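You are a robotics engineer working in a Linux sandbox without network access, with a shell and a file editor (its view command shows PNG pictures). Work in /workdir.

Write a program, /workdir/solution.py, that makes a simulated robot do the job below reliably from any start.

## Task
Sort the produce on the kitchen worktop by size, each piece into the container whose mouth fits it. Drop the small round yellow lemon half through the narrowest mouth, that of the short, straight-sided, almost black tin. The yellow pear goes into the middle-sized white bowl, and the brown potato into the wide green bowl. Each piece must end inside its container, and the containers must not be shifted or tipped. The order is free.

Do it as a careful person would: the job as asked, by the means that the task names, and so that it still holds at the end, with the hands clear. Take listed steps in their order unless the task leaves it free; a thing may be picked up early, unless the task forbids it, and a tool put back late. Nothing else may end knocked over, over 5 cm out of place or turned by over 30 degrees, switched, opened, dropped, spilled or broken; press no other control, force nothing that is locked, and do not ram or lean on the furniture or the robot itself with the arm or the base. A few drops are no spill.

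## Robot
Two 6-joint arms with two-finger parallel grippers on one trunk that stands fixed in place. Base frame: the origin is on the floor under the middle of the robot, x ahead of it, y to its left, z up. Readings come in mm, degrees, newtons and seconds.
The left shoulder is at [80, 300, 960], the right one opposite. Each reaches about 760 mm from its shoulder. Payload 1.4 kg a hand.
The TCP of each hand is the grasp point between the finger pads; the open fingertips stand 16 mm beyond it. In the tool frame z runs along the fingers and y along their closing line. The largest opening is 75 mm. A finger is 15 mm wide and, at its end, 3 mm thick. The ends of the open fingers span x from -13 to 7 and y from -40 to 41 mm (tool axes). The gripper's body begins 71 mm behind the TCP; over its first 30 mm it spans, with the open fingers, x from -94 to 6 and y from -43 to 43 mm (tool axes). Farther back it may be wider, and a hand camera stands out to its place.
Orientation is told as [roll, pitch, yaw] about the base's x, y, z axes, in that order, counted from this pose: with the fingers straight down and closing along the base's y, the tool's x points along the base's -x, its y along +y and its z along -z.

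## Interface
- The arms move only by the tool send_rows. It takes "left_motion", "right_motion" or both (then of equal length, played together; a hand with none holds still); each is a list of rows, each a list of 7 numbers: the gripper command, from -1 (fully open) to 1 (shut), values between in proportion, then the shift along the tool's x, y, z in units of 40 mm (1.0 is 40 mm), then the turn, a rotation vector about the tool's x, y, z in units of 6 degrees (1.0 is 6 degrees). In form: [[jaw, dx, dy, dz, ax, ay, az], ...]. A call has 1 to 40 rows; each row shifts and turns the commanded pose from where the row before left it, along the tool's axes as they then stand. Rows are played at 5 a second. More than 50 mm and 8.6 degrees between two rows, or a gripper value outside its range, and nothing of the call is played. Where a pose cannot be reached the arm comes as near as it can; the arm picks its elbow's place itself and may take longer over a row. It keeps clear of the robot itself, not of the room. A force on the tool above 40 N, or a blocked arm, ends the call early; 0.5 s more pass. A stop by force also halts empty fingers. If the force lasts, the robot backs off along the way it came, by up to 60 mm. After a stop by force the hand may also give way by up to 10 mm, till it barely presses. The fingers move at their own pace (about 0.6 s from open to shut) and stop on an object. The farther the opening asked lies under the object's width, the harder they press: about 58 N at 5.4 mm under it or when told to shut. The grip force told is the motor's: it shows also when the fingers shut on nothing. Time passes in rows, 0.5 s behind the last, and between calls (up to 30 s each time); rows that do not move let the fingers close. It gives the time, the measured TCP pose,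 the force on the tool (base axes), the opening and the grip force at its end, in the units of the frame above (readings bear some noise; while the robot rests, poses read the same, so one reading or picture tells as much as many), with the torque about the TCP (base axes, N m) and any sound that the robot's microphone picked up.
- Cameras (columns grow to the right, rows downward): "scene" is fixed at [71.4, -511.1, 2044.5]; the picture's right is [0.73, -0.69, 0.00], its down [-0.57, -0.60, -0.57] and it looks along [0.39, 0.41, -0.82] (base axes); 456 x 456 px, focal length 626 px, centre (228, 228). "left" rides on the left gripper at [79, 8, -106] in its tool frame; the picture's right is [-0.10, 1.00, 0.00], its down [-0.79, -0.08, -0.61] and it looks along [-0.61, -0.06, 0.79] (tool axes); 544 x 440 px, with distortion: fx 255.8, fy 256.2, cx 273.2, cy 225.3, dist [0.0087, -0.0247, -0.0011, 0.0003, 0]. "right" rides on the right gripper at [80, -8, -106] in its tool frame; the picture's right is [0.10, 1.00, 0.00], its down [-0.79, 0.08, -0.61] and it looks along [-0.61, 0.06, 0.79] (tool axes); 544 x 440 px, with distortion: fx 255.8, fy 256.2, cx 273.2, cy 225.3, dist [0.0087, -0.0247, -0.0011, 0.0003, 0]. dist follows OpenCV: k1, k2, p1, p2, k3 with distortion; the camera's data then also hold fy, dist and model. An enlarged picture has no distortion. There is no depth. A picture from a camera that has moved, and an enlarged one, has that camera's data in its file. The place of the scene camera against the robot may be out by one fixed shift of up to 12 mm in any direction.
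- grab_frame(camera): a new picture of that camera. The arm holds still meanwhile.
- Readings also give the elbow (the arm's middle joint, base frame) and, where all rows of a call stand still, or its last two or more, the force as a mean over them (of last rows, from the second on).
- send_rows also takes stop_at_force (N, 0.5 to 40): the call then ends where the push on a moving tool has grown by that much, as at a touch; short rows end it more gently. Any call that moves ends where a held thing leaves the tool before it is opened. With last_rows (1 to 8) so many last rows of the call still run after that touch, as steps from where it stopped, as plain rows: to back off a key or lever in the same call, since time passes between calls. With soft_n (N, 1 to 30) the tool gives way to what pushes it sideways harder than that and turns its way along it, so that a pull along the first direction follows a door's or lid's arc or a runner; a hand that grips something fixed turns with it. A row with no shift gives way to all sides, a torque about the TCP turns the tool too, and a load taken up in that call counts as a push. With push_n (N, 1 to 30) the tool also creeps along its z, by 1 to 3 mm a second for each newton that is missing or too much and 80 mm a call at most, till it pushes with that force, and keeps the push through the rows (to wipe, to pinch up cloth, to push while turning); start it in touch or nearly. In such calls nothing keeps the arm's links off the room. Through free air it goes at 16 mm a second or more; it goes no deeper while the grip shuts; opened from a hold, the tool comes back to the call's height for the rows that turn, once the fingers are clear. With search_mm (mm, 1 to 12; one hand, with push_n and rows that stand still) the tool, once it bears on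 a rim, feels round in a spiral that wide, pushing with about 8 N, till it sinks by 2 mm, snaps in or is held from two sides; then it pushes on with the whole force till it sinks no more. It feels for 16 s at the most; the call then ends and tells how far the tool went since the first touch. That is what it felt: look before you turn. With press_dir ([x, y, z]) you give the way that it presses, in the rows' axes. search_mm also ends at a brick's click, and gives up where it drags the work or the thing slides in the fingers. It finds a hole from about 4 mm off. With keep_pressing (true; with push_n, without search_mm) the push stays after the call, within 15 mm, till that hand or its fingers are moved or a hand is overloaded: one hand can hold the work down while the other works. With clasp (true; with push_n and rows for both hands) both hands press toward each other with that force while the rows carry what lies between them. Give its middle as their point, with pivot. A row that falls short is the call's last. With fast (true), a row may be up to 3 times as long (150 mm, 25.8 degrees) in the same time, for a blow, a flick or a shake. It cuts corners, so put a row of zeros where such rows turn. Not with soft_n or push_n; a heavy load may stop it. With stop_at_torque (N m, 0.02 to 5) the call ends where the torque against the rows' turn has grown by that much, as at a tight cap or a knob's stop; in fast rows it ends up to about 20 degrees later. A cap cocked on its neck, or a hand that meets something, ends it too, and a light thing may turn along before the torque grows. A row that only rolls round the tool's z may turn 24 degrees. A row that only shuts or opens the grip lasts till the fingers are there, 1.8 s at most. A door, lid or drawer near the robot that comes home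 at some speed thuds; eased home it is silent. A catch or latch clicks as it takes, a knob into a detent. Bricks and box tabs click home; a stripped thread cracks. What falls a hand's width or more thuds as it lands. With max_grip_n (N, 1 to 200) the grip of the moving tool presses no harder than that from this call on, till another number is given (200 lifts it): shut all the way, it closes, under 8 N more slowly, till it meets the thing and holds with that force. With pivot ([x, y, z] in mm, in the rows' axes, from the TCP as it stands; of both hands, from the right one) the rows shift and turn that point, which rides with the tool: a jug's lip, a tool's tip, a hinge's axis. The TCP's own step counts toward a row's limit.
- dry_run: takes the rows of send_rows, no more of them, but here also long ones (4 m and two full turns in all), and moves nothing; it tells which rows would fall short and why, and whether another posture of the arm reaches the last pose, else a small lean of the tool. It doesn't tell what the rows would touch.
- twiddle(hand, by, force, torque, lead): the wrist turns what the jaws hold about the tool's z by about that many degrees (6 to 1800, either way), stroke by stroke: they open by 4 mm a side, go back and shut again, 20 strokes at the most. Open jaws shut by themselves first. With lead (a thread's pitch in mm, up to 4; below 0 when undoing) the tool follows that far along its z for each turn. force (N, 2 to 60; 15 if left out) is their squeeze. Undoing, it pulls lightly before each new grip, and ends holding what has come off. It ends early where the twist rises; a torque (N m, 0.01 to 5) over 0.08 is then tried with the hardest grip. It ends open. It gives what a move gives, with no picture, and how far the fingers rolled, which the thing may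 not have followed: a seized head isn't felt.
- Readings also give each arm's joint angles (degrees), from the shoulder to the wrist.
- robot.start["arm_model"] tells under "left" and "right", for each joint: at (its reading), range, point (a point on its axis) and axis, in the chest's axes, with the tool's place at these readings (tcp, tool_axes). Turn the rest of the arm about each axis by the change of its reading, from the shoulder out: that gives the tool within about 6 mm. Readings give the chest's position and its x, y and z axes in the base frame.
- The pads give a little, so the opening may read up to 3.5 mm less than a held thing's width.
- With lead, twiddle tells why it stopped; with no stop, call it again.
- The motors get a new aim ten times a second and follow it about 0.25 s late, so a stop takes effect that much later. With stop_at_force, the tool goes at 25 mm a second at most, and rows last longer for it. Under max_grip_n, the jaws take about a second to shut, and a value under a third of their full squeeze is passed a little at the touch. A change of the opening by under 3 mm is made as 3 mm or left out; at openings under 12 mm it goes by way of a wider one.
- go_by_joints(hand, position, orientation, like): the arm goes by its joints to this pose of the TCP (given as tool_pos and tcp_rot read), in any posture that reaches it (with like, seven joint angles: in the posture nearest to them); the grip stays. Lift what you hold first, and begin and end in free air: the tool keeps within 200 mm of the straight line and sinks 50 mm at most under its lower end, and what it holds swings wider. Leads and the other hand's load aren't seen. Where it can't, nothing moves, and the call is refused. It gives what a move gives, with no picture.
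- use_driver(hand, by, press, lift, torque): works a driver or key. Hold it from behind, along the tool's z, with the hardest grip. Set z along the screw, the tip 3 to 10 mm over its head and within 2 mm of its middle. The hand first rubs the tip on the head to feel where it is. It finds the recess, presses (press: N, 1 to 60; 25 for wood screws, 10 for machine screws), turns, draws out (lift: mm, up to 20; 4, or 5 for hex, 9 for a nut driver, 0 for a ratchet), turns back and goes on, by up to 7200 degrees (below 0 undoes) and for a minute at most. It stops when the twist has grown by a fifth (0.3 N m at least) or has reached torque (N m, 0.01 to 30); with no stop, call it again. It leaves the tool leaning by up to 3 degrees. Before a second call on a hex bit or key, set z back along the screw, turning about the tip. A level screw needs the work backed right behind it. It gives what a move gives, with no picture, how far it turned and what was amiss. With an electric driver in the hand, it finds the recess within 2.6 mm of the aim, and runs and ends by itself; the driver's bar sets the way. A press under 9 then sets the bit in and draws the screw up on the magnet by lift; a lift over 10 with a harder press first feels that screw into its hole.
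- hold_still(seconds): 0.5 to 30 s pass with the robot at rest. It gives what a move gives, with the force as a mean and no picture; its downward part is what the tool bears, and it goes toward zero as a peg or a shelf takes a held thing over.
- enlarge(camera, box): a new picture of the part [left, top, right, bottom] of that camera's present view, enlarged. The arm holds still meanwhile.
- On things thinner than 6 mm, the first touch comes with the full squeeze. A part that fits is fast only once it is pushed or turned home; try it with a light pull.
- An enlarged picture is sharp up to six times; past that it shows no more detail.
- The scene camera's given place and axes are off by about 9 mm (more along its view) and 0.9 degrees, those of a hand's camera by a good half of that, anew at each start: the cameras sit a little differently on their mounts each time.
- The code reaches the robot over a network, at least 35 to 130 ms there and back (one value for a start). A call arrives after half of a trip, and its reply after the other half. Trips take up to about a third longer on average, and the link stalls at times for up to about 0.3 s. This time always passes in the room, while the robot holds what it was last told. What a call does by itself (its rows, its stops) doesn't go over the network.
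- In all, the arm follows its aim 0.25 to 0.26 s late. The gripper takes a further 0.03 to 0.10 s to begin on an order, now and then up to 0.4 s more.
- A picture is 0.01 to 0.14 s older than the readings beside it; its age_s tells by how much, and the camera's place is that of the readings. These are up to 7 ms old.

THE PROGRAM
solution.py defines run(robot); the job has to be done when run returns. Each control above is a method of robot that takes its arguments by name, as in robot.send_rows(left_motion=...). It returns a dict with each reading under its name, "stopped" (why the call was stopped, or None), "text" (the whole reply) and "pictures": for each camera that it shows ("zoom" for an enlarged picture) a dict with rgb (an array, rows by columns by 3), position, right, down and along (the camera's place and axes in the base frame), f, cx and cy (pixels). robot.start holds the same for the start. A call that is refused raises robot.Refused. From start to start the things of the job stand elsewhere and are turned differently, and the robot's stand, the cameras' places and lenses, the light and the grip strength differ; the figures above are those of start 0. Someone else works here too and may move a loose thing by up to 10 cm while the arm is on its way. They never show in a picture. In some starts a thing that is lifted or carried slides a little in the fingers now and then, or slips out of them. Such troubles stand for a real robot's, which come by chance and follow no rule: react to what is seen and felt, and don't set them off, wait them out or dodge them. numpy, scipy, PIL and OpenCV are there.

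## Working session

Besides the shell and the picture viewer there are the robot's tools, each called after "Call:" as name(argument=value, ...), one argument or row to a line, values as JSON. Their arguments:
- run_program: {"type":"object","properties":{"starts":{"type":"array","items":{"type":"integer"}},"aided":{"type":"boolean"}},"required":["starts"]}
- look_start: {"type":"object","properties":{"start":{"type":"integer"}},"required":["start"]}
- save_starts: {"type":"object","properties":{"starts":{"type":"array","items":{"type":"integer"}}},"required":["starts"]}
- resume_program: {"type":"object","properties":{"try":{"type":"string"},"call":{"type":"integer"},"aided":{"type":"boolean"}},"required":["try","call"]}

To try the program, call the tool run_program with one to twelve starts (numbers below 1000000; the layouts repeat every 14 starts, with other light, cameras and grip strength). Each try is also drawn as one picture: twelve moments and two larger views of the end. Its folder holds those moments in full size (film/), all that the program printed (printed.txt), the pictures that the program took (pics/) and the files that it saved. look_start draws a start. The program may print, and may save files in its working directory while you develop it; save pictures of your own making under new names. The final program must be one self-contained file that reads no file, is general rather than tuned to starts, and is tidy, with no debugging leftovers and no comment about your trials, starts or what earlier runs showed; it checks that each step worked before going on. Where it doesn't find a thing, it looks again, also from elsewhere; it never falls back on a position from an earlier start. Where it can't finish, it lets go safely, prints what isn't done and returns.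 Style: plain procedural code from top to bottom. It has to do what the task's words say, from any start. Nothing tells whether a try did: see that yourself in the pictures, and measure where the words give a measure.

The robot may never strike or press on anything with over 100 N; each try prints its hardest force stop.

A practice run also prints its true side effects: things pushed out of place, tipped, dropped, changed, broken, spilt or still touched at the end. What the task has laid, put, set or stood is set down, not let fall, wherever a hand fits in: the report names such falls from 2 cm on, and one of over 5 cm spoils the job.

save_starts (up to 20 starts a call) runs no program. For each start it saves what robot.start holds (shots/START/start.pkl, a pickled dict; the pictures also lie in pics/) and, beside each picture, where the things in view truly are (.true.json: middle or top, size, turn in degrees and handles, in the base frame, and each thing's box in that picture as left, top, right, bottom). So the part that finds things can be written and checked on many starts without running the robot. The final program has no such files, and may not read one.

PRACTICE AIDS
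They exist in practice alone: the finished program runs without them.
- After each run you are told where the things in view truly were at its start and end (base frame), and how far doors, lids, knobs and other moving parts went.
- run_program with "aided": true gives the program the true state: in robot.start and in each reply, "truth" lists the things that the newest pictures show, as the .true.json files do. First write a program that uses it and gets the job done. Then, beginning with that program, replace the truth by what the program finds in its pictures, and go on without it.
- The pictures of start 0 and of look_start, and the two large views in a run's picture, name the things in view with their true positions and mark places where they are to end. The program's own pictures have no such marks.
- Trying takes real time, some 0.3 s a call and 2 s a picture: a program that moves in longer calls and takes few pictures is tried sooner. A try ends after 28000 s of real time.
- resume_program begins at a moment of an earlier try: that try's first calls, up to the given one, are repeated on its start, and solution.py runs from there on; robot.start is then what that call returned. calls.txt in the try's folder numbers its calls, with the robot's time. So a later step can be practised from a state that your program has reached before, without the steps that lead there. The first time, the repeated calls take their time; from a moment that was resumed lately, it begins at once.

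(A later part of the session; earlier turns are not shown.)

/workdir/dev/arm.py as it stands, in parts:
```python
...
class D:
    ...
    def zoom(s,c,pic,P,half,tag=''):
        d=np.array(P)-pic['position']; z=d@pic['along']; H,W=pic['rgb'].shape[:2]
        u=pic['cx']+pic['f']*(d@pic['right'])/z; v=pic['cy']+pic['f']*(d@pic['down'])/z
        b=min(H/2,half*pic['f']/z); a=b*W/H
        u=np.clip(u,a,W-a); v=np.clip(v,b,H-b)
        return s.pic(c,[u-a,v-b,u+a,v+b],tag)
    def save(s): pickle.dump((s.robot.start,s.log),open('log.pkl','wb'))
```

View /workdir/dev/v.png

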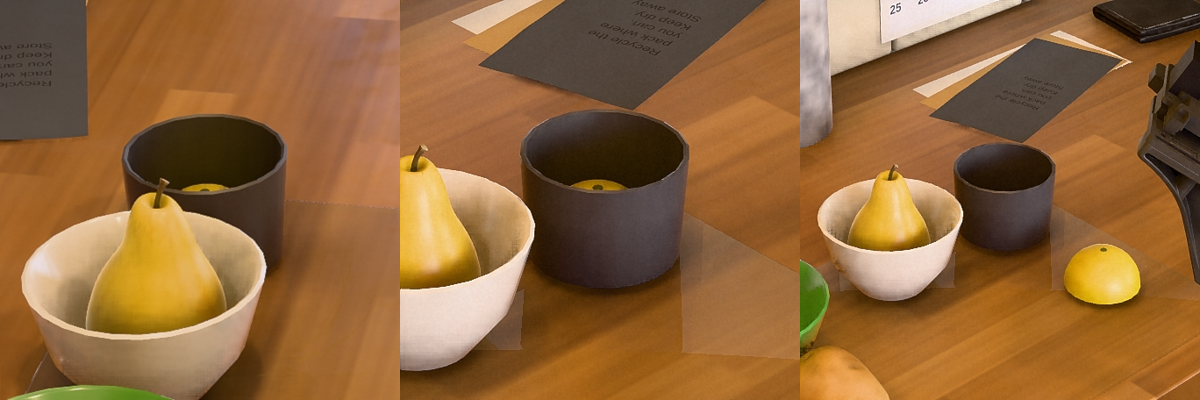

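Call:
run_program(
  starts=[72,73,1008,2025,3013,4006,5008,60009,70012,123456,500003,999998],
)

```text
start 72: the program ran to its end; ended at 104 s after 73 calls; force stops 0; side effects: none; picture: runs/026_start72/film.png
truly, at the start (base frame, mm): pear middle [604.0, 36.0, 956.0], turned 3.0 degrees; white pudding bowl middle [724.0, 31.0, 940.0], turned 3.0 degrees; potato middle [597.0, 175.0, 933.0], turned 3.0 degrees; green cereal bowl middle [706.0, 191.0, 937.0], turned 3.0 degrees; lemon half middle [611.0, -104.0, 923.0], turned 3.0 degrees; pork pie tin middle [730.0, -98.0, 937.0], turned 3.0 degrees; desert magnet middle [448.0, 266.0, 702.0], turned -87.0 degrees; harbour magnet middle [475.0, -291.0, 692.0], turned -87.0 degrees; highlands magnet middle [483.0, -458.0, 700.0], turned -87.0 degrees; castle magnet middle [479.0, -380.0, 648.0], turned -87.0 degrees; forest magnet middle [471.0, -213.0, 638.0], turned -87.0 degrees; glacier magnet middle [457.0, 81.0, 732.0], turned -87.0 degrees; zoo magnet middle [475.0, -291.0, 616.0], turned -87.0 degrees; vineyard magnet middle [441.0, 395.0, 629.0], turned -87.0 degrees; lakes magnet middle [487.0, -539.0, 732.0], turned -87.0 degrees; safari magnet middle [451.0, 204.0, 607.0], turned -87.0 degrees
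truly, at the end (base frame, mm): pear middle [724.0, 26.0, 963.0], turned 7.0 degrees; white pudding bowl middle [724.0, 31.0, 940.0], turned 3.0 degrees; potato middle [710.0, 191.0, 939.0], turned -9.0 degrees; green cereal bowl middle [708.0, 190.0, 937.0], turned 3.0 degrees; lemon half middle [730.0, -102.0, 927.0], turned 8.0 degrees; pork pie tin middle [731.0, -99.0, 937.0], turned 2.0 degrees; desert magnet middle [448.0, 266.0, 702.0], turned -87.0 degrees; small glass board middle [619.0, 537.0, 904.0], turned 3.0 degrees; harbour magnet middle [475.0, -291.0, 692.0], turned -87.0 degrees; glacier magnet middle [457.0, 81.0, 732.0], turned -87.0 degrees; highlands magnet middle [483.0, -458.0, 700.0], turned -87.0 degrees

start 73: the program ran to its end; ended at 111 s after 72 calls; force stops 0; side effects: none; picture: runs/026_start73/film.png
truly, at the start (base frame, mm): pear middle [622.0, -85.0, 964.0], turned -5.0 degrees; white pudding bowl middle [741.0, -105.0, 947.0], turned -5.0 degrees; potato middle [633.0, 54.0, 940.0], turned -5.0 degrees; green cereal bowl middle [744.0, 55.0, 945.0], turned -5.0 degrees; lemon half middle [611.0, -225.0, 930.0], turned -5.0 degrees; pork pie tin middle [730.0, -235.0, 944.0], turned -5.0 degrees; harbour magnet middle [452.0, -393.0, 699.0], turned -95.0 degrees; desert magnet middle [497.0, 163.0, 709.0], turned -95.0 degrees; forest magnet middle [458.0, -314.0, 645.0], turned -95.0 degrees; vineyard magnet middle [508.0, 293.0, 636.0], turned -95.0 degrees; zoo magnet middle [452.0, -393.0, 623.0], turned -95.0 degrees; castle magnet middle [444.0, -481.0, 655.0], turned -95.0 degrees; highlands magnet middle [438.0, -559.0, 708.0], turned -95.0 degrees; small glass board middle [703.0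, 410.0, 912.0], turned -5.0 degrees; fjord magnet middle [458.0, -314.0, 569.0], turned -95.0 degrees; glacier magnet middle [482.0, -22.0, 739.0], turned -95.0 degrees
truly, at the end (base frame, mm): pear middle [740.0, -102.0, 971.0], turned -9.0 degrees; white pudding bowl middle [741.0, -105.0, 947.0], turned -5.0 degrees; potato middle [749.0, 51.0, 946.0], turned -12.0 degrees; green cereal bowl middle [746.0, 54.0, 945.0], turned -5.0 degrees; lemon half middle [733.0, -236.0, 934.0], turned -12.0 degrees; pork pie tin middle [729.0, -235.0, 944.0], turned -5.0 degrees; harbour magnet middle [452.0, -393.0, 699.0], turned -95.0 degrees; small glass board middle [703.0, 410.0, 912.0], turned -5.0 degrees; desert magnet middle [497.0, 163.0, 709.0], turned -95.0 degrees; large glass board middle [663.0, -79.0, 912.0], turned -5.0 degrees

start 1008: the program ran to its end; ended at 96 s after 64 calls; force stops 0; side effects: none; picture: runs/026_start1008/film.png
truly, at the start (base frame, mm): pear middle [604.0, -17.0, 958.0], turned 3.0 degrees; white pudding bowl middle [725.0, -21.0, 942.0], turned 3.0 degrees; potato middle [597.0, 123.0, 935.0], turned 3.0 degrees; green cereal bowl middle [706.0, 138.0, 939.0], turned 3.0 degrees; lemon half middle [612.0, -157.0, 925.0], turned 3.0 degrees; pork pie tin middle [731.0, -151.0, 939.0], turned 3.0 degrees; desert magnet middle [447.0, 213.0, 704.0], turned -87.0 degrees; harbour magnet middle [476.0, -345.0, 694.0], turned -87.0 degrees; forest magnet middle [472.0, -266.0, 640.0], turned -87.0 degrees; vineyard magnet middle [440.0, 342.0, 631.0], turned -87.0 degrees; zoo magnet middle [476.0, -344.0, 618.0], turned -87.0 degrees; castle magnet middle [481.0, -433.0, 650.0], turned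 -87.0 degrees; small glass board middle [618.0, 484.0, 906.0], turned 3.0 degrees; highlands magnet middle [485.0, -511.0, 703.0], turned -87.0 degrees; glacier magnet middle [457.0, 27.0, 734.0], turned -87.0 degrees; safari magnet middle [450.0, 151.0, 609.0], turned -87.0 degrees
truly, at the end (base frame, mm): pear middle [704.0, -16.0, 962.0], turned 2.0 degrees; white pudding bowl middle [722.0, -21.0, 942.0], turned 3.0 degrees; potato middle [710.0, 135.0, 941.0], turned -3.0 degrees; green cereal bowl middle [707.0, 138.0, 939.0], turned 3.0 degrees; lemon half middle [734.0, -151.0, 929.0], turned 1.0 degrees; pork pie tin middle [731.0, -151.0, 939.0], turned 3.0 degrees; small glass board middle [618.0, 484.0, 906.0], turned 3.0 degrees; desert magnet middle [447.0, 213.0, 704.0], turned -87.0 degrees; harbour magnet middle [476.0, -345.0, 694.0], turned -87.0 degrees

start 2025: the program ran to its end; ended at 115 s after 71 calls; force stops 0; side effects: none; picture: runs/026_start2025/film.png
truly, at the start (base frame, mm): pear middle [449.0, -448.0, 957.0], turned -47.0 degrees; white pudding bowl middle [523.0, -542.0, 940.0], turned -47.0 degrees; potato middle [551.0, -352.0, 933.0], turned -47.0 degrees; green cereal bowl middle [633.0, -426.0, 938.0], turned -47.0 degrees; lemon half middle [346.0, -543.0, 923.0], turned -47.0 degrees; pork pie tin middle [428.0, -631.0, 937.0], turned -47.0 degrees; harbour magnet middle [116.0, -560.0, 692.0], turned -137.0 degrees; forest magnet middle [173.0, -506.0, 638.0], turned -137.0 degrees; large glass board middle [483.0, -470.0, 905.0], turned -47.0 degrees; highlands magnet middle [-6.0, -673.0, 701.0], turned -137.0 degrees; castle magnet middle [51.0, -620.0, 648.0], turned -137.0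 degrees; zoo magnet middle [116.0, -560.0, 616.0], turned -137.0 degrees; lakes magnet middle [-66.0, -729.0, 732.0], turned -137.0 degrees; glacier magnet middle [388.0, -306.0, 732.0], turned -137.0 degrees; islands magnet middle [-9.0, -675.0, 626.0], turned -137.0 degrees; fjord magnet middle [173.0, -506.0, 562.0], turned -137.0 degrees
truly, at the end (base frame, mm): pear middle [517.0, -538.0, 963.0], turned -54.0 degrees; white pudding bowl middle [523.0, -542.0, 940.0], turned -47.0 degrees; potato middle [633.0, -426.0, 939.0], turned -9.0 degrees; green cereal bowl middle [633.0, -426.0, 938.0], turned -47.0 degrees; lemon half middle [426.0, -631.0, 927.0], turned -46.0 degrees; pork pie tin middle [428.0, -631.0, 937.0], turned -47.0 degrees; large glass board middle [483.0, -470.0, 905.0], turned -47.0 degrees; glacier magnet middle [388.0, -306.0, 732.0], turned -137.0 degrees

start 3013: the program ran to its end; ended at 105 s after 74 calls; force stops 0; side effects: none; picture: runs/026_start3013/film.png
truly, at the start (base frame, mm): pear middle [622.0, -85.0, 955.0], turned -5.0 degrees; white pudding bowl middle [741.0, -105.0, 938.0], turned -5.0 degrees; potato middle [633.0, 54.0, 931.0], turned -5.0 degrees; green cereal bowl middle [744.0, 55.0, 936.0], turned -5.0 degrees; lemon half middle [611.0, -225.0, 921.0], turned -5.0 degrees; pork pie tin middle [730.0, -235.0, 935.0], turned -5.0 degrees; harbour magnet middle [452.0, -393.0, 690.0], turned -95.0 degrees; desert magnet middle [497.0, 163.0, 700.0], turned -95.0 degrees; forest magnet middle [458.0, -314.0, 636.0], turned -95.0 degrees; vineyard magnet middle [508.0, 293.0, 627.0], turned -95.0 degrees; zoo magnet middle [452.0, -393.0, 614.0], turned -95.0 degrees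; castle magnet middle [444.0, -481.0, 646.0], turned -95.0 degrees; highlands magnet middle [438.0, -559.0, 699.0], turned -95.0 degrees; small glass board middle [703.0, 410.0, 903.0], turned -5.0 degrees; glacier magnet middle [482.0, -22.0, 730.0], turned -95.0 degrees; fjord magnet middle [458.0, -314.0, 560.0], turned -95.0 degrees
truly, at the end (base frame, mm): pear middle [743.0, -102.0, 961.0], turned -12.0 degrees; white pudding bowl middle [741.0, -105.0, 938.0], turned -5.0 degrees; potato middle [745.0, 48.0, 938.0], turned -21.0 degrees; green cereal bowl middle [746.0, 53.0, 936.0], turned -4.0 degrees; lemon half middle [730.0, -236.0, 925.0], turned -7.0 degrees; pork pie tin middle [730.0, -235.0, 935.0], turned -4.0 degrees; harbour magnet middle [452.0, -393.0, 690.0], turned -95.0 degrees; small glass board middle [703.0, 410.0, 903.0], turned -5.0 degrees; desert magnet middle [497.0, 163.0, 700.0], turned -95.0 degrees; large glass board middle [663.0, -79.0, 903.0], turned -5.0 degrees

start 4006: the program ran to its end; ended at 99 s after 62 calls; force stops 0; side effects: none; picture: runs/026_start4006/film.png
truly, at the start (base frame, mm): pear middle [604.0, 36.0, 970.0], turned 3.0 degrees; white pudding bowl middle [724.0, 31.0, 953.0], turned 3.0 degrees; potato middle [597.0, 175.0, 947.0], turned 3.0 degrees; green cereal bowl middle [706.0, 191.0, 951.0], turned 3.0 degrees; lemon half middle [611.0, -104.0, 936.0], turned 3.0 degrees; pork pie tin middle [730.0, -98.0, 950.0], turned 3.0 degrees; desert magnet middle [448.0, 266.0, 715.0], turned -87.0 degrees; harbour magnet middle [475.0, -291.0, 705.0], turned -87.0 degrees; highlands magnet middle [483.0, -458.0, 714.0], turned -87.0 degrees; castle magnet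 middle [479.0, -380.0, 661.0], turned -87.0 degrees; forest magnet middle [471.0, -213.0, 651.0], turned -87.0 degrees; zoo magnet middle [475.0, -291.0, 629.0], turned -87.0 degrees; glacier magnet middle [457.0, 81.0, 745.0], turned -87.0 degrees; vineyard magnet middle [441.0, 395.0, 642.0], turned -87.0 degrees; lakes magnet middle [487.0, -539.0, 745.0], turned -87.0 degrees; safari magnet middle [451.0, 204.0, 620.0], turned -87.0 degrees
truly, at the end (base frame, mm): pear middle [727.0, 31.0, 976.0], turned 12.0 degrees; white pudding bowl middle [725.0, 31.0, 953.0], turned 3.0 degrees; potato middle [710.0, 187.0, 953.0], turned -4.0 degrees; green cereal bowl middle [708.0, 190.0, 951.0], turned 3.0 degrees; lemon half middle [729.0, -100.0, 940.0], turned -1.0 degrees; pork pie tin middle [730.0, -99.0, 950.0], turned 3.0 degrees; desert magnet middle [448.0, 266.0, 715.0], turned -87.0 degrees; small glass board middle [619.0, 537.0, 918.0], turned 3.0 degrees; harbour magnet middle [475.0, -291.0, 705.0], turned -87.0 degrees; glacier magnet middle [457.0, 81.0, 745.0], turned -87.0 degrees; large glass board middle [643.0, 47.0, 918.0], turned 3.0 degrees; highlands magnet middle [483.0, -458.0, 714.0], turned -87.0 degrees

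start 5008: the program ran to its end; ended at 134 s after 87 calls; force stops 0; side effects: none; picture: runs/026_start5008/film.png
truly, at the start (base frame, mm): pear middle [618.0, 71.0, 964.0], turned 4.0 degrees; white pudding bowl middle [740.0, 85.0, 948.0], turned -80.0 degrees; potato middle [607.0, 211.0, 941.0], turned 4.0 degrees; green cereal bowl middle [716.0, 229.0, 945.0], turned 4.0 degrees; lemon half middle [628.0, -68.0, 931.0], turned 4.0 degrees; pork pie tin middle [748.0, -59.0, 945.0], turned 4.0 degrees; desert magnet middle [456.0, 297.0, 710.0], turned -86.0 degrees; harbour magnet middle [497.0, -259.0, 700.0], turned -86.0 degrees; highlands magnet middle [510.0, -425.0, 708.0], turned -86.0 degrees; glacier magnet middle [469.0, 112.0, 740.0], turned -86.0 degrees; castle magnet middle [504.0, -347.0, 656.0], turned -86.0 degrees; lakes magnet middle [516.0, -506.0, 740.0], turned -86.0 degrees; zoo magnet middle [497.0, -259.0, 624.0], turned -86.0 degrees; forest magnet middle [491.0, -180.0, 646.0], turned -86.0 degrees; safari magnet middle [460.0, 236.0, 615.0], turned -86.0 degrees; vineyard magnet middle [446.0, 427.0, 637.0], turned -86.0 degrees
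truly, at the end (base frame, mm): pear middle [741.0, 83.0, 971.0], turned 9.0 degrees; white pudding bowl middle [740.0, 85.0, 948.0], turned -80.0 degrees; potato middle [719.0, 229.0, 947.0], turned -7.0 degrees; green cereal bowl middle [719.0, 229.0, 945.0], turned 4.0 degrees; lemon half middle [746.0, -61.0, 935.0], turned 3.0 degrees; pork pie tin middle [747.0, -60.0, 945.0], turned 4.0 degrees; desert magnet middle [456.0, 297.0, 710.0], turned -86.0 degrees; glacier magnet middle [469.0, 112.0, 740.0], turned -86.0 degrees; large glass board middle [657.0, 84.0, 912.0], turned 4.0 degrees; harbour magnet middle [497.0, -259.0, 700.0], turned -86.0 degrees; small glass board middle [620.0, 573.0, 912.0], turned 4.0 degrees

start 60009: the program ran to its end; ended at 92 s after 62 calls; force stops 0; side effects: none; picture: runs/026_start60009/film.png
truly, at the start (base frame, mm): pear middle [615.0, -26.0, 963.0], turned -4.0 degrees; white pudding bowl middle [734.0, -44.0, 947.0], turned -4.0 degrees; potato middle [624.0, 114.0, 940.0], turned -4.0 degrees; green cereal bowl middle [734.0, 117.0, 944.0], turned -4.0 degrees; lemon half middle [606.0, -166.0, 930.0], turned -4.0 degrees; pork pie tin middle [726.0, -173.0, 944.0], turned -4.0 degrees; harbour magnet middle [450.0, -336.0, 699.0], turned -94.0 degrees; desert magnet middle [486.0, 221.0, 709.0], turned -94.0 degrees; forest magnet middle [455.0, -257.0, 645.0], turned -94.0 degrees; castle magnet middle [444.0, -424.0, 655.0], turned -94.0 degrees; zoo magnet middle [450.0, -336.0, 623.0], turned -94.0 degrees; highlands magnet middle [439.0, -502.0, 708.0], turned -94.0 degrees; vineyard magnet middle [494.0, 350.0, 636.0], turned -94.0 degrees; glacier magnet middle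 [474.0, 36.0, 739.0], turned -94.0 degrees; safari magnet middle [482.0, 159.0, 614.0], turned -94.0 degrees; lakes magnet middle [434.0, -583.0, 739.0], turned -94.0 degrees
truly, at the end (base frame, mm): pear middle [733.0, -40.0, 970.0], turned -9.0 degrees; white pudding bowl middle [734.0, -44.0, 947.0], turned -4.0 degrees; potato middle [737.0, 112.0, 946.0], turned -11.0 degrees; green cereal bowl middle [736.0, 116.0, 944.0], turned -3.0 degrees; lemon half middle [723.0, -175.0, 934.0], turned -7.0 degrees; pork pie tin middle [725.0, -173.0, 944.0], turned -4.0 degrees; harbour magnet middle [450.0, -336.0, 699.0], turned -94.0 degrees; desert magnet middle [486.0, 221.0, 709.0], turned -94.0 degrees; small glass board middle [687.0, 471.0, 911.0], turned -4.0 degrees; highlands magnet middle [439.0, -502.0, 708.0], turned -94.0 degrees

start 70012: the program ran to its end; ended at 95 s after 63 calls; force stops 0; side effects: none; picture: runs/026_start70012/film.png
truly, at the start (base frame, mm): pear middle [613.0, -9.0, 962.0], turned 2.0 degrees; white pudding bowl middle [733.0, -14.0, 945.0], turned 2.0 degrees; potato middle [607.0, 131.0, 939.0], turned 2.0 degrees; green cereal bowl middle [717.0, 145.0, 943.0], turned 2.0 degrees; lemon half middle [619.0, -149.0, 928.0], turned 2.0 degrees; pork pie tin middle [739.0, -144.0, 942.0], turned 2.0 degrees; desert magnet middle [459.0, 222.0, 707.0], turned -88.0 degrees; harbour magnet middle [481.0, -335.0, 697.0], turned -88.0 degrees; forest magnet middle [478.0, -256.0, 643.0], turned -88.0 degrees; vineyard magnet middle [453.0, 352.0, 634.0], turned -88.0 degrees; castle magnet middle [485.0, -423.0, 653.0], turned -88.0 degrees; zoo magnet middle [481.0, -335.0, 621.0],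 turned -88.0 degrees; highlands magnet middle [488.0, -501.0, 706.0], turned -88.0 degrees; small glass board middle [633.0, 492.0, 910.0], turned 2.0 degrees; glacier magnet middle [466.0, 37.0, 737.0], turned -88.0 degrees; safari magnet middle [461.0, 161.0, 612.0], turned -88.0 degrees
truly, at the end (base frame, mm): pear middle [734.0, -13.0, 968.0], turned -1.0 degrees; white pudding bowl middle [733.0, -14.0, 945.0], turned 2.0 degrees; potato middle [719.0, 147.0, 945.0], turned -11.0 degrees; green cereal bowl middle [718.0, 145.0, 943.0], turned 2.0 degrees; lemon half middle [736.0, -145.0, 932.0], turned -1.0 degrees; pork pie tin middle [739.0, -144.0, 942.0], turned 2.0 degrees; small glass board middle [633.0, 492.0, 910.0], turned 2.0 degrees; desert magnet middle [459.0, 222.0, 707.0], turned -88.0 degrees; harbour magnet middle [481.0, -335.0, 697.0], turned -88.0 degrees

start 123456: the program ran to its end; ended at 124 s after 79 calls; force stops 0; side effects: none; picture: runs/026_start123456/film.png
truly, at the start (base frame, mm): pear middle [615.0, 15.0, 960.0], turned 6.0 degrees; white pudding bowl middle [736.0, 19.0, 943.0], turned 6.0 degrees; potato middle [600.0, 154.0, 936.0], turned 6.0 degrees; green cereal bowl middle [708.0, 177.0, 941.0], turned 6.0 degrees; lemon half middle [631.0, -124.0, 926.0], turned 6.0 degrees; pork pie tin middle [751.0, -110.0, 940.0], turned 6.0 degrees; desert magnet middle [445.0, 235.0, 705.0], turned -84.0 degrees; harbour magnet middle [508.0, -319.0, 695.0], turned -84.0 degrees; vineyard magnet middle [430.0, 364.0, 632.0], turned -84.0 degrees; forest magnet middle [499.0, -241.0, 641.0], turned -84.0 degrees; castle magnet middle [518.0, -407.0, 651.0], turned -84.0 degrees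; zoo magnet middle [508.0, -319.0, 619.0], turned -84.0 degrees; highlands magnet middle [527.0, -485.0, 704.0], turned -84.0 degrees; small glass board middle [599.0, 517.0, 908.0], turned 6.0 degrees; glacier magnet middle [466.0, 51.0, 735.0], turned -84.0 degrees; safari magnet middle [452.0, 174.0, 610.0], turned -84.0 degrees
truly, at the end (base frame, mm): pear middle [737.0, 18.0, 966.0], turned 12.0 degrees; white pudding bowl middle [736.0, 19.0, 943.0], turned 7.0 degrees; potato middle [713.0, 179.0, 942.0], turned -8.0 degrees; green cereal bowl middle [709.0, 177.0, 941.0], turned 6.0 degrees; lemon half middle [749.0, -112.0, 930.0], turned 7.0 degrees; pork pie tin middle [750.0, -111.0, 940.0], turned 7.0 degrees; small glass board middle [599.0, 517.0, 908.0], turned 6.0 degrees; desert magnet middle [445.0, 235.0, 705.0], turned -84.0 degrees; harbour magnet middle [508.0, -319.0, 695.0], turned -84.0 degrees

start 500003: the program ran to its end; ended at 100 s after 62 calls; force stops 0; side effects: none; picture: runs/026_start500003/film.png
truly, at the start (base frame, mm): pear middle [422.0, -463.0, 973.0], turned -47.0 degrees; white pudding bowl middle [496.0, -558.0, 956.0], turned -47.0 degrees; potato middle [525.0, -368.0, 950.0], turned -47.0 degrees; green cereal bowl middle [607.0, -442.0, 954.0], turned -47.0 degrees; lemon half middle [319.0, -558.0, 939.0], turned -47.0 degrees; pork pie tin middle [400.0, -646.0, 953.0], turned -47.0 degrees; harbour magnet middle [88.0, -573.0, 708.0], turned -137.0 degrees; large glass board middle [456.0, -486.0, 921.0], turned -47.0 degrees; forest magnet middle [146.0, -520.0, 654.0], turned -137.0 degrees; castle magnet middle [23.0, -633.0, 664.0], turned -137.0 degrees; zoo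 magnet middle [88.0, -573.0, 632.0], turned -137.0 degrees; highlands magnet middle [-34.0, -686.0, 717.0], turned -137.0 degrees; glacier magnet middle [363.0, -321.0, 748.0], turned -137.0 degrees; lakes magnet middle [-94.0, -741.0, 748.0], turned -137.0 degrees; fjord magnet middle [146.0, -520.0, 578.0], turned -137.0 degrees; islands magnet middle [-37.0, -688.0, 642.0], turned -137.0 degrees
truly, at the end (base frame, mm): pear middle [487.0, -553.0, 979.0], turned -52.0 degrees; white pudding bowl middle [495.0, -558.0, 956.0], turned -47.0 degrees; potato middle [606.0, -440.0, 956.0], turned -11.0 degrees; green cereal bowl middle [606.0, -441.0, 954.0], turned -48.0 degrees; pork pie tin middle [399.0, -646.0, 953.0], turned -47.0 degrees; large glass board middle [456.0, -486.0, 921.0], turned -47.0 degrees; glacier magnet middle [363.0, -321.0, 748.0], turned -137.0 degrees; desert magnet middle [499.0, -196.0, 718.0], turned -137.0 degrees; reef magnet middle [369.0, -315.0, 653.0], turned -137.0 degrees

start 999998: the program ran to its end; ended at 93 s after 62 calls; force stops 0; side effects: none; picture: runs/026_start999998/film.png
truly, at the start (base frame, mm): pear middle [627.0, -9.0, 974.0], turned 0.0 degrees; white pudding bowl middle [747.0, -19.0, 958.0], turned 0.0 degrees; potato middle [626.0, 131.0, 951.0], turned 0.0 degrees; green cereal bowl middle [736.0, 141.0, 955.0], turned 0.0 degrees; lemon half middle [628.0, -149.0, 941.0], turned 0.0 degrees; pork pie tin middle [748.0, -149.0, 955.0], turned 0.0 degrees; harbour magnet middle [484.0, -330.0, 709.0], turned -90.0 degrees; desert magnet middle [481.0, 228.0, 719.0], turned -90.0 degrees; forest magnet middle [483.0, -251.0, 655.0], turned -90.0 degrees; castle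 magnet middle [484.0, -419.0, 665.0], turned -90.0 degrees; zoo magnet middle [484.0, -330.0, 633.0], turned -90.0 degrees; vineyard magnet middle [481.0, 357.0, 646.0], turned -90.0 degrees; highlands magnet middle [484.0, -497.0, 718.0], turned -90.0 degrees; glacier magnet middle [482.0, 42.0, 749.0], turned -90.0 degrees; safari magnet middle [482.0, 166.0, 624.0], turned -90.0 degrees; lakes magnet middle [485.0, -578.0, 749.0], turned -90.0 degrees
truly, at the end (base frame, mm): pear middle [749.0, -16.0, 980.0], turned -8.0 degrees; white pudding bowl middle [747.0, -19.0, 958.0], turned 0.0 degrees; potato middle [741.0, 141.0, 957.0], turned -14.0 degrees; green cereal bowl middle [738.0, 140.0, 955.0], turned 1.0 degrees; lemon half middle [746.0, -152.0, 945.0], turned -3.0 degrees; pork pie tin middle [747.0, -149.0, 955.0], turned 0.0 degrees; desert magnet middle [481.0, 228.0, 719.0], turned -90.0 degrees; harbour magnet middle [484.0, -330.0, 709.0], turned -90.0 degrees; small glass board middle [665.0, 491.0, 922.0], turned 0.0 degrees
```

```bash
cd /workdir; for d in runs/026_*; do echo "$d printed:[$(cat $d/printed.txt)] $(awk '{printf "%s", ($4=="send_rows"?".":($4=="enlarge"?" | ":"g"))}' $d/calls.txt)"; done; cmp solution.py runs/026_start72/solution.py && cmp solution.py runs/025_start60/solution.py && echo same; python3 - <<'E'
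from PIL import Image, ImageDraw
import glob
z=lambda r,i: sorted(glob.glob(f'runs/{r}/pics/*zoom.png'))[i]
fs=[z('026_start500003',2),z('026_start1008',1),z('026_start5008',2),z('026_start123456',2),z('025_start63',2),z('025_start63',3)]
im=Image.new('RGB',(1140,760))
for i,f in enumerate(fs):
    t=Image.open(f).convert('RGB').resize((380,380)); ImageDraw.Draw(t).text((4,4),f[9:]); im.paste(t,(380*(i%3),380*(i//3)))
im.save('dev/v.png')
E
```

```text
runs/026_start1008 printed:[] .g.g | .g.g.g.g..g.g...... | .g.g.g.g...g.g.... | .g.g.g.g..g.g...... | 
runs/026_start123456 printed:[] .g.g | .g.g.g.g..g.g...... | .g.g.g.g...... | .g.g.g.g...g.g...... | .g.g.g.g..g.g.... | 
runs/026_start2025 printed:[] .g..g | .g.g.g.g.g..g.g.... | .g.g..g.g.g.g.g...g.g..... | .g.g.g.g..g.g.... | 
runs/026_start3013 printed:[] .g.g | .g.g.g.g..g.g.g.g.g..g.g..... | .g.g.g.g...g.g.... | .g.g.g.g..g.g...... | 
runs/026_start4006 printed:[] .g.g | .g.g.g.g..g.g...... | .g.g.g.g...g.g.... | .g.g.g.g..g.g.... | 
runs/026_start500003 printed:[] .g..g | .g.g.g.g..g.g.... | .g.g.g.g...g.g.... | .g.g.g.g..g.g..... | 
runs/026_start5008 printed:[] .g.g | .g.g.g.g..g.g.... | .g.g..g.g.g.g.g...g..... | .g.g.g.g...g.g..... | .g.g.g.g..g.g..... | 
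runs/026_start60009 printed:[] .g.g | .g.g.g.g..g.g...... | .g.g.g.g...g.g.... | .g.g.g.g..g.g.... | 
runs/026_start70012 printed:[] .g.g | .g.g.g.g..g.g...... | .g.g.g.g...g.g.... | .g.g.g.g..g.g..... | 
runs/026_start72 printed:[] .g.g | .g.g.g.g..g.g...... | .g.g..g.g.g.g.g...g.g.... | .g.g.g.g..g.g........ | 
runs/026_start73 printed:[] .g.g | .g.g.g.g..g.g..... | .g.g..g.g.g.g.g...g.g.... | .g.g.g.g..g.g........ | 
runs/026_start999998 printed:[] .g.g | .g.g.g.g..g.g.... | .g.g.g.g...g.g..... | .g.g.g.g..g.g..... | 
same
```

View /workdir/dev/v.png

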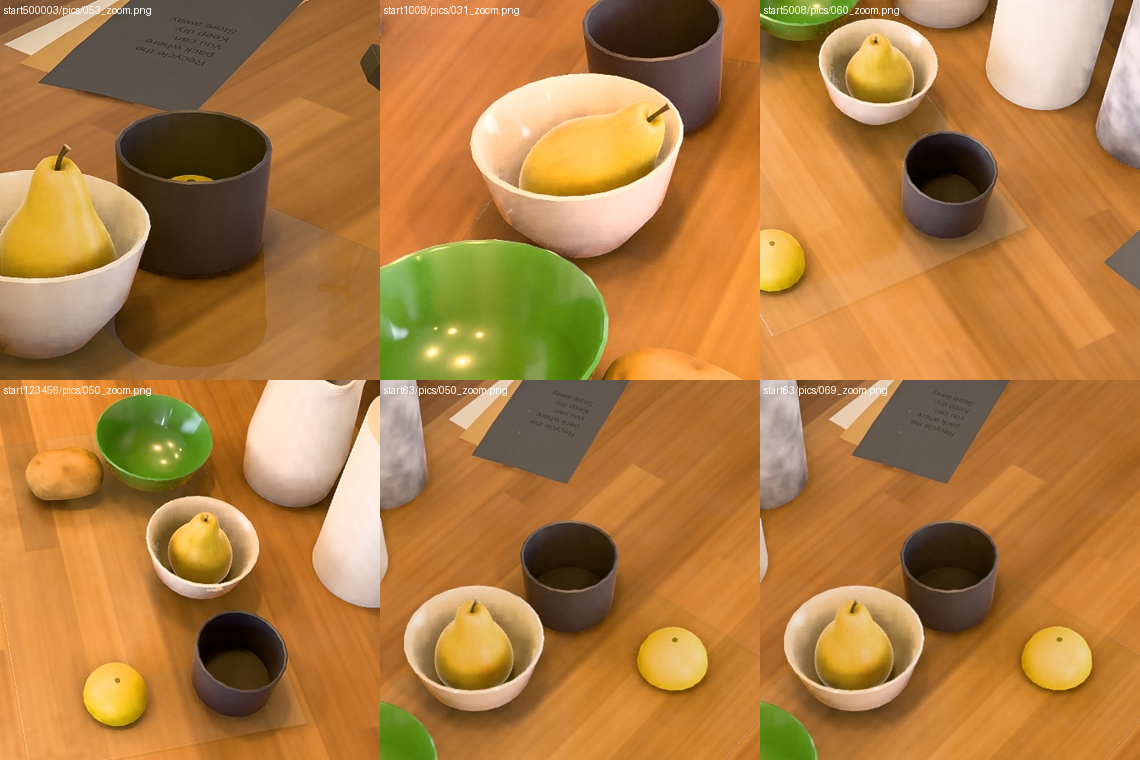

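```bash
cd /workdir && python3 - <<'E'
from PIL import Image, ImageDraw
import glob
fs=[f for f in sorted(glob.glob('runs/026_start3013/pics/*.png'))]
i=[k for k,f in enumerate(fs) if 'zoom' in f][0]; fs=[fs[i+k] for k in (1,3,4,5,8,9)]
im=Image.new('RGB',(1200,648))
for i,f in enumerate(fs):
    t=Image.open(f).convert('RGB').rotate(180).resize((400,324)); ImageDraw.Draw(t).text((4,310),f[9:]); im.paste(t,(400*(i%3),324*(i//3)))
im.save('dev/v.png')
E
tail -42 solution.py
```

```text
    for outward in (0, 55):
        for hand in HANDS:
            park(job, hand, outward)
        note_if_inside(job, look_closely(job, [container], 110 if expected else 180), piece)
        if piece in (job["inside"] if expected else job["stance"]):
            return
    note_if_inside(job, peer_into(job, container), piece)


def sort_piece(job, piece):
    """Try until the piece is seen in its container, cannot be found, or has used up its attempts."""
    for attempt in range(4):
        if piece in job["inside"] or not survey(job, [piece, GOALS[piece]]):
            return
        arrived = pick_up(job, piece) and not (attempt < 3 and has_slid(job)) and lower_into_container(job)
        if job["held"]:
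            if holding(job) and not arrived:
                set_back(job)
            let_go(job)
            confirm_inside(job, piece, arrived)


def run(robot):
    job = new_job(robot)
    for hand in HANDS:
        calibrate_mount(job, hand, robot.start["pictures"][hand])
    take_in(job, "scene", robot.start["pictures"]["scene"])
    for hand in HANDS:
        raise_hand(job, hand)
        calibrate_mount(job, hand, robot.grab_frame(camera=hand)["pictures"][hand])
    if job["stance"]:
        look_closely(job, list(job["stance"]), 120)
    survey(job, NAMES)
    job["upset"].update(missing(job))
    for _ in range(3):
        for piece in GOALS:
            sort_piece(job, piece)
    for hand in HANDS:
        park(job, hand)
    for piece, container in GOALS.items():
        if piece not in job["inside"]:
            print(f"Not done: the {piece} is not seen in the {container}.")
```

View /workdir/dev/v.png

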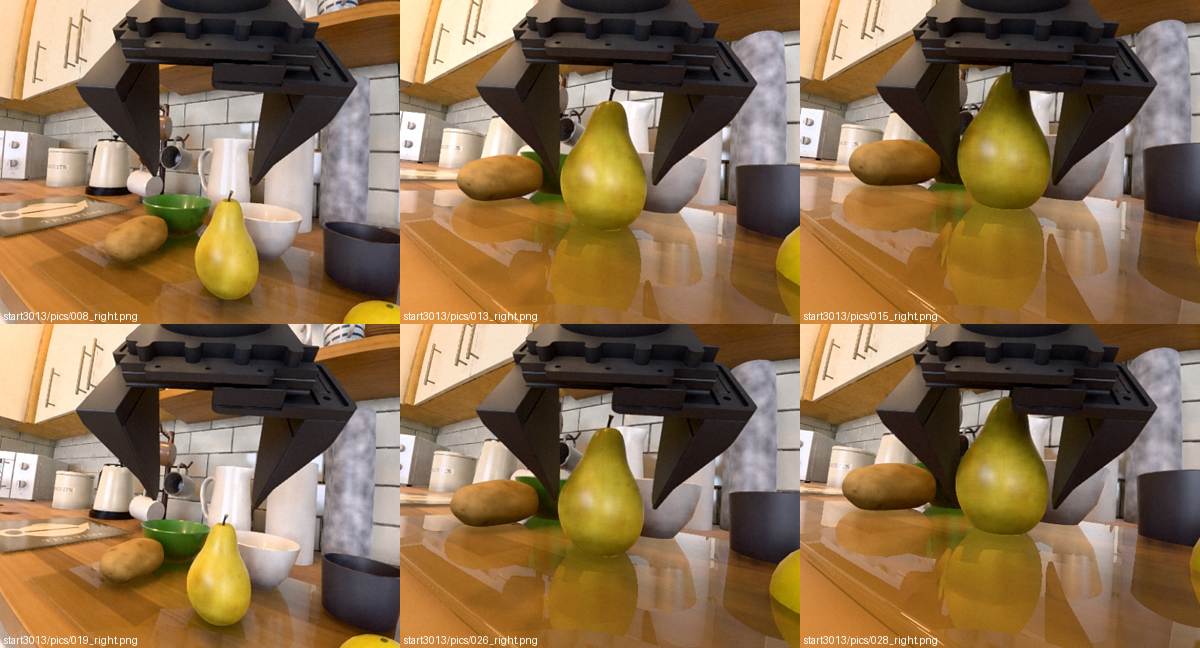

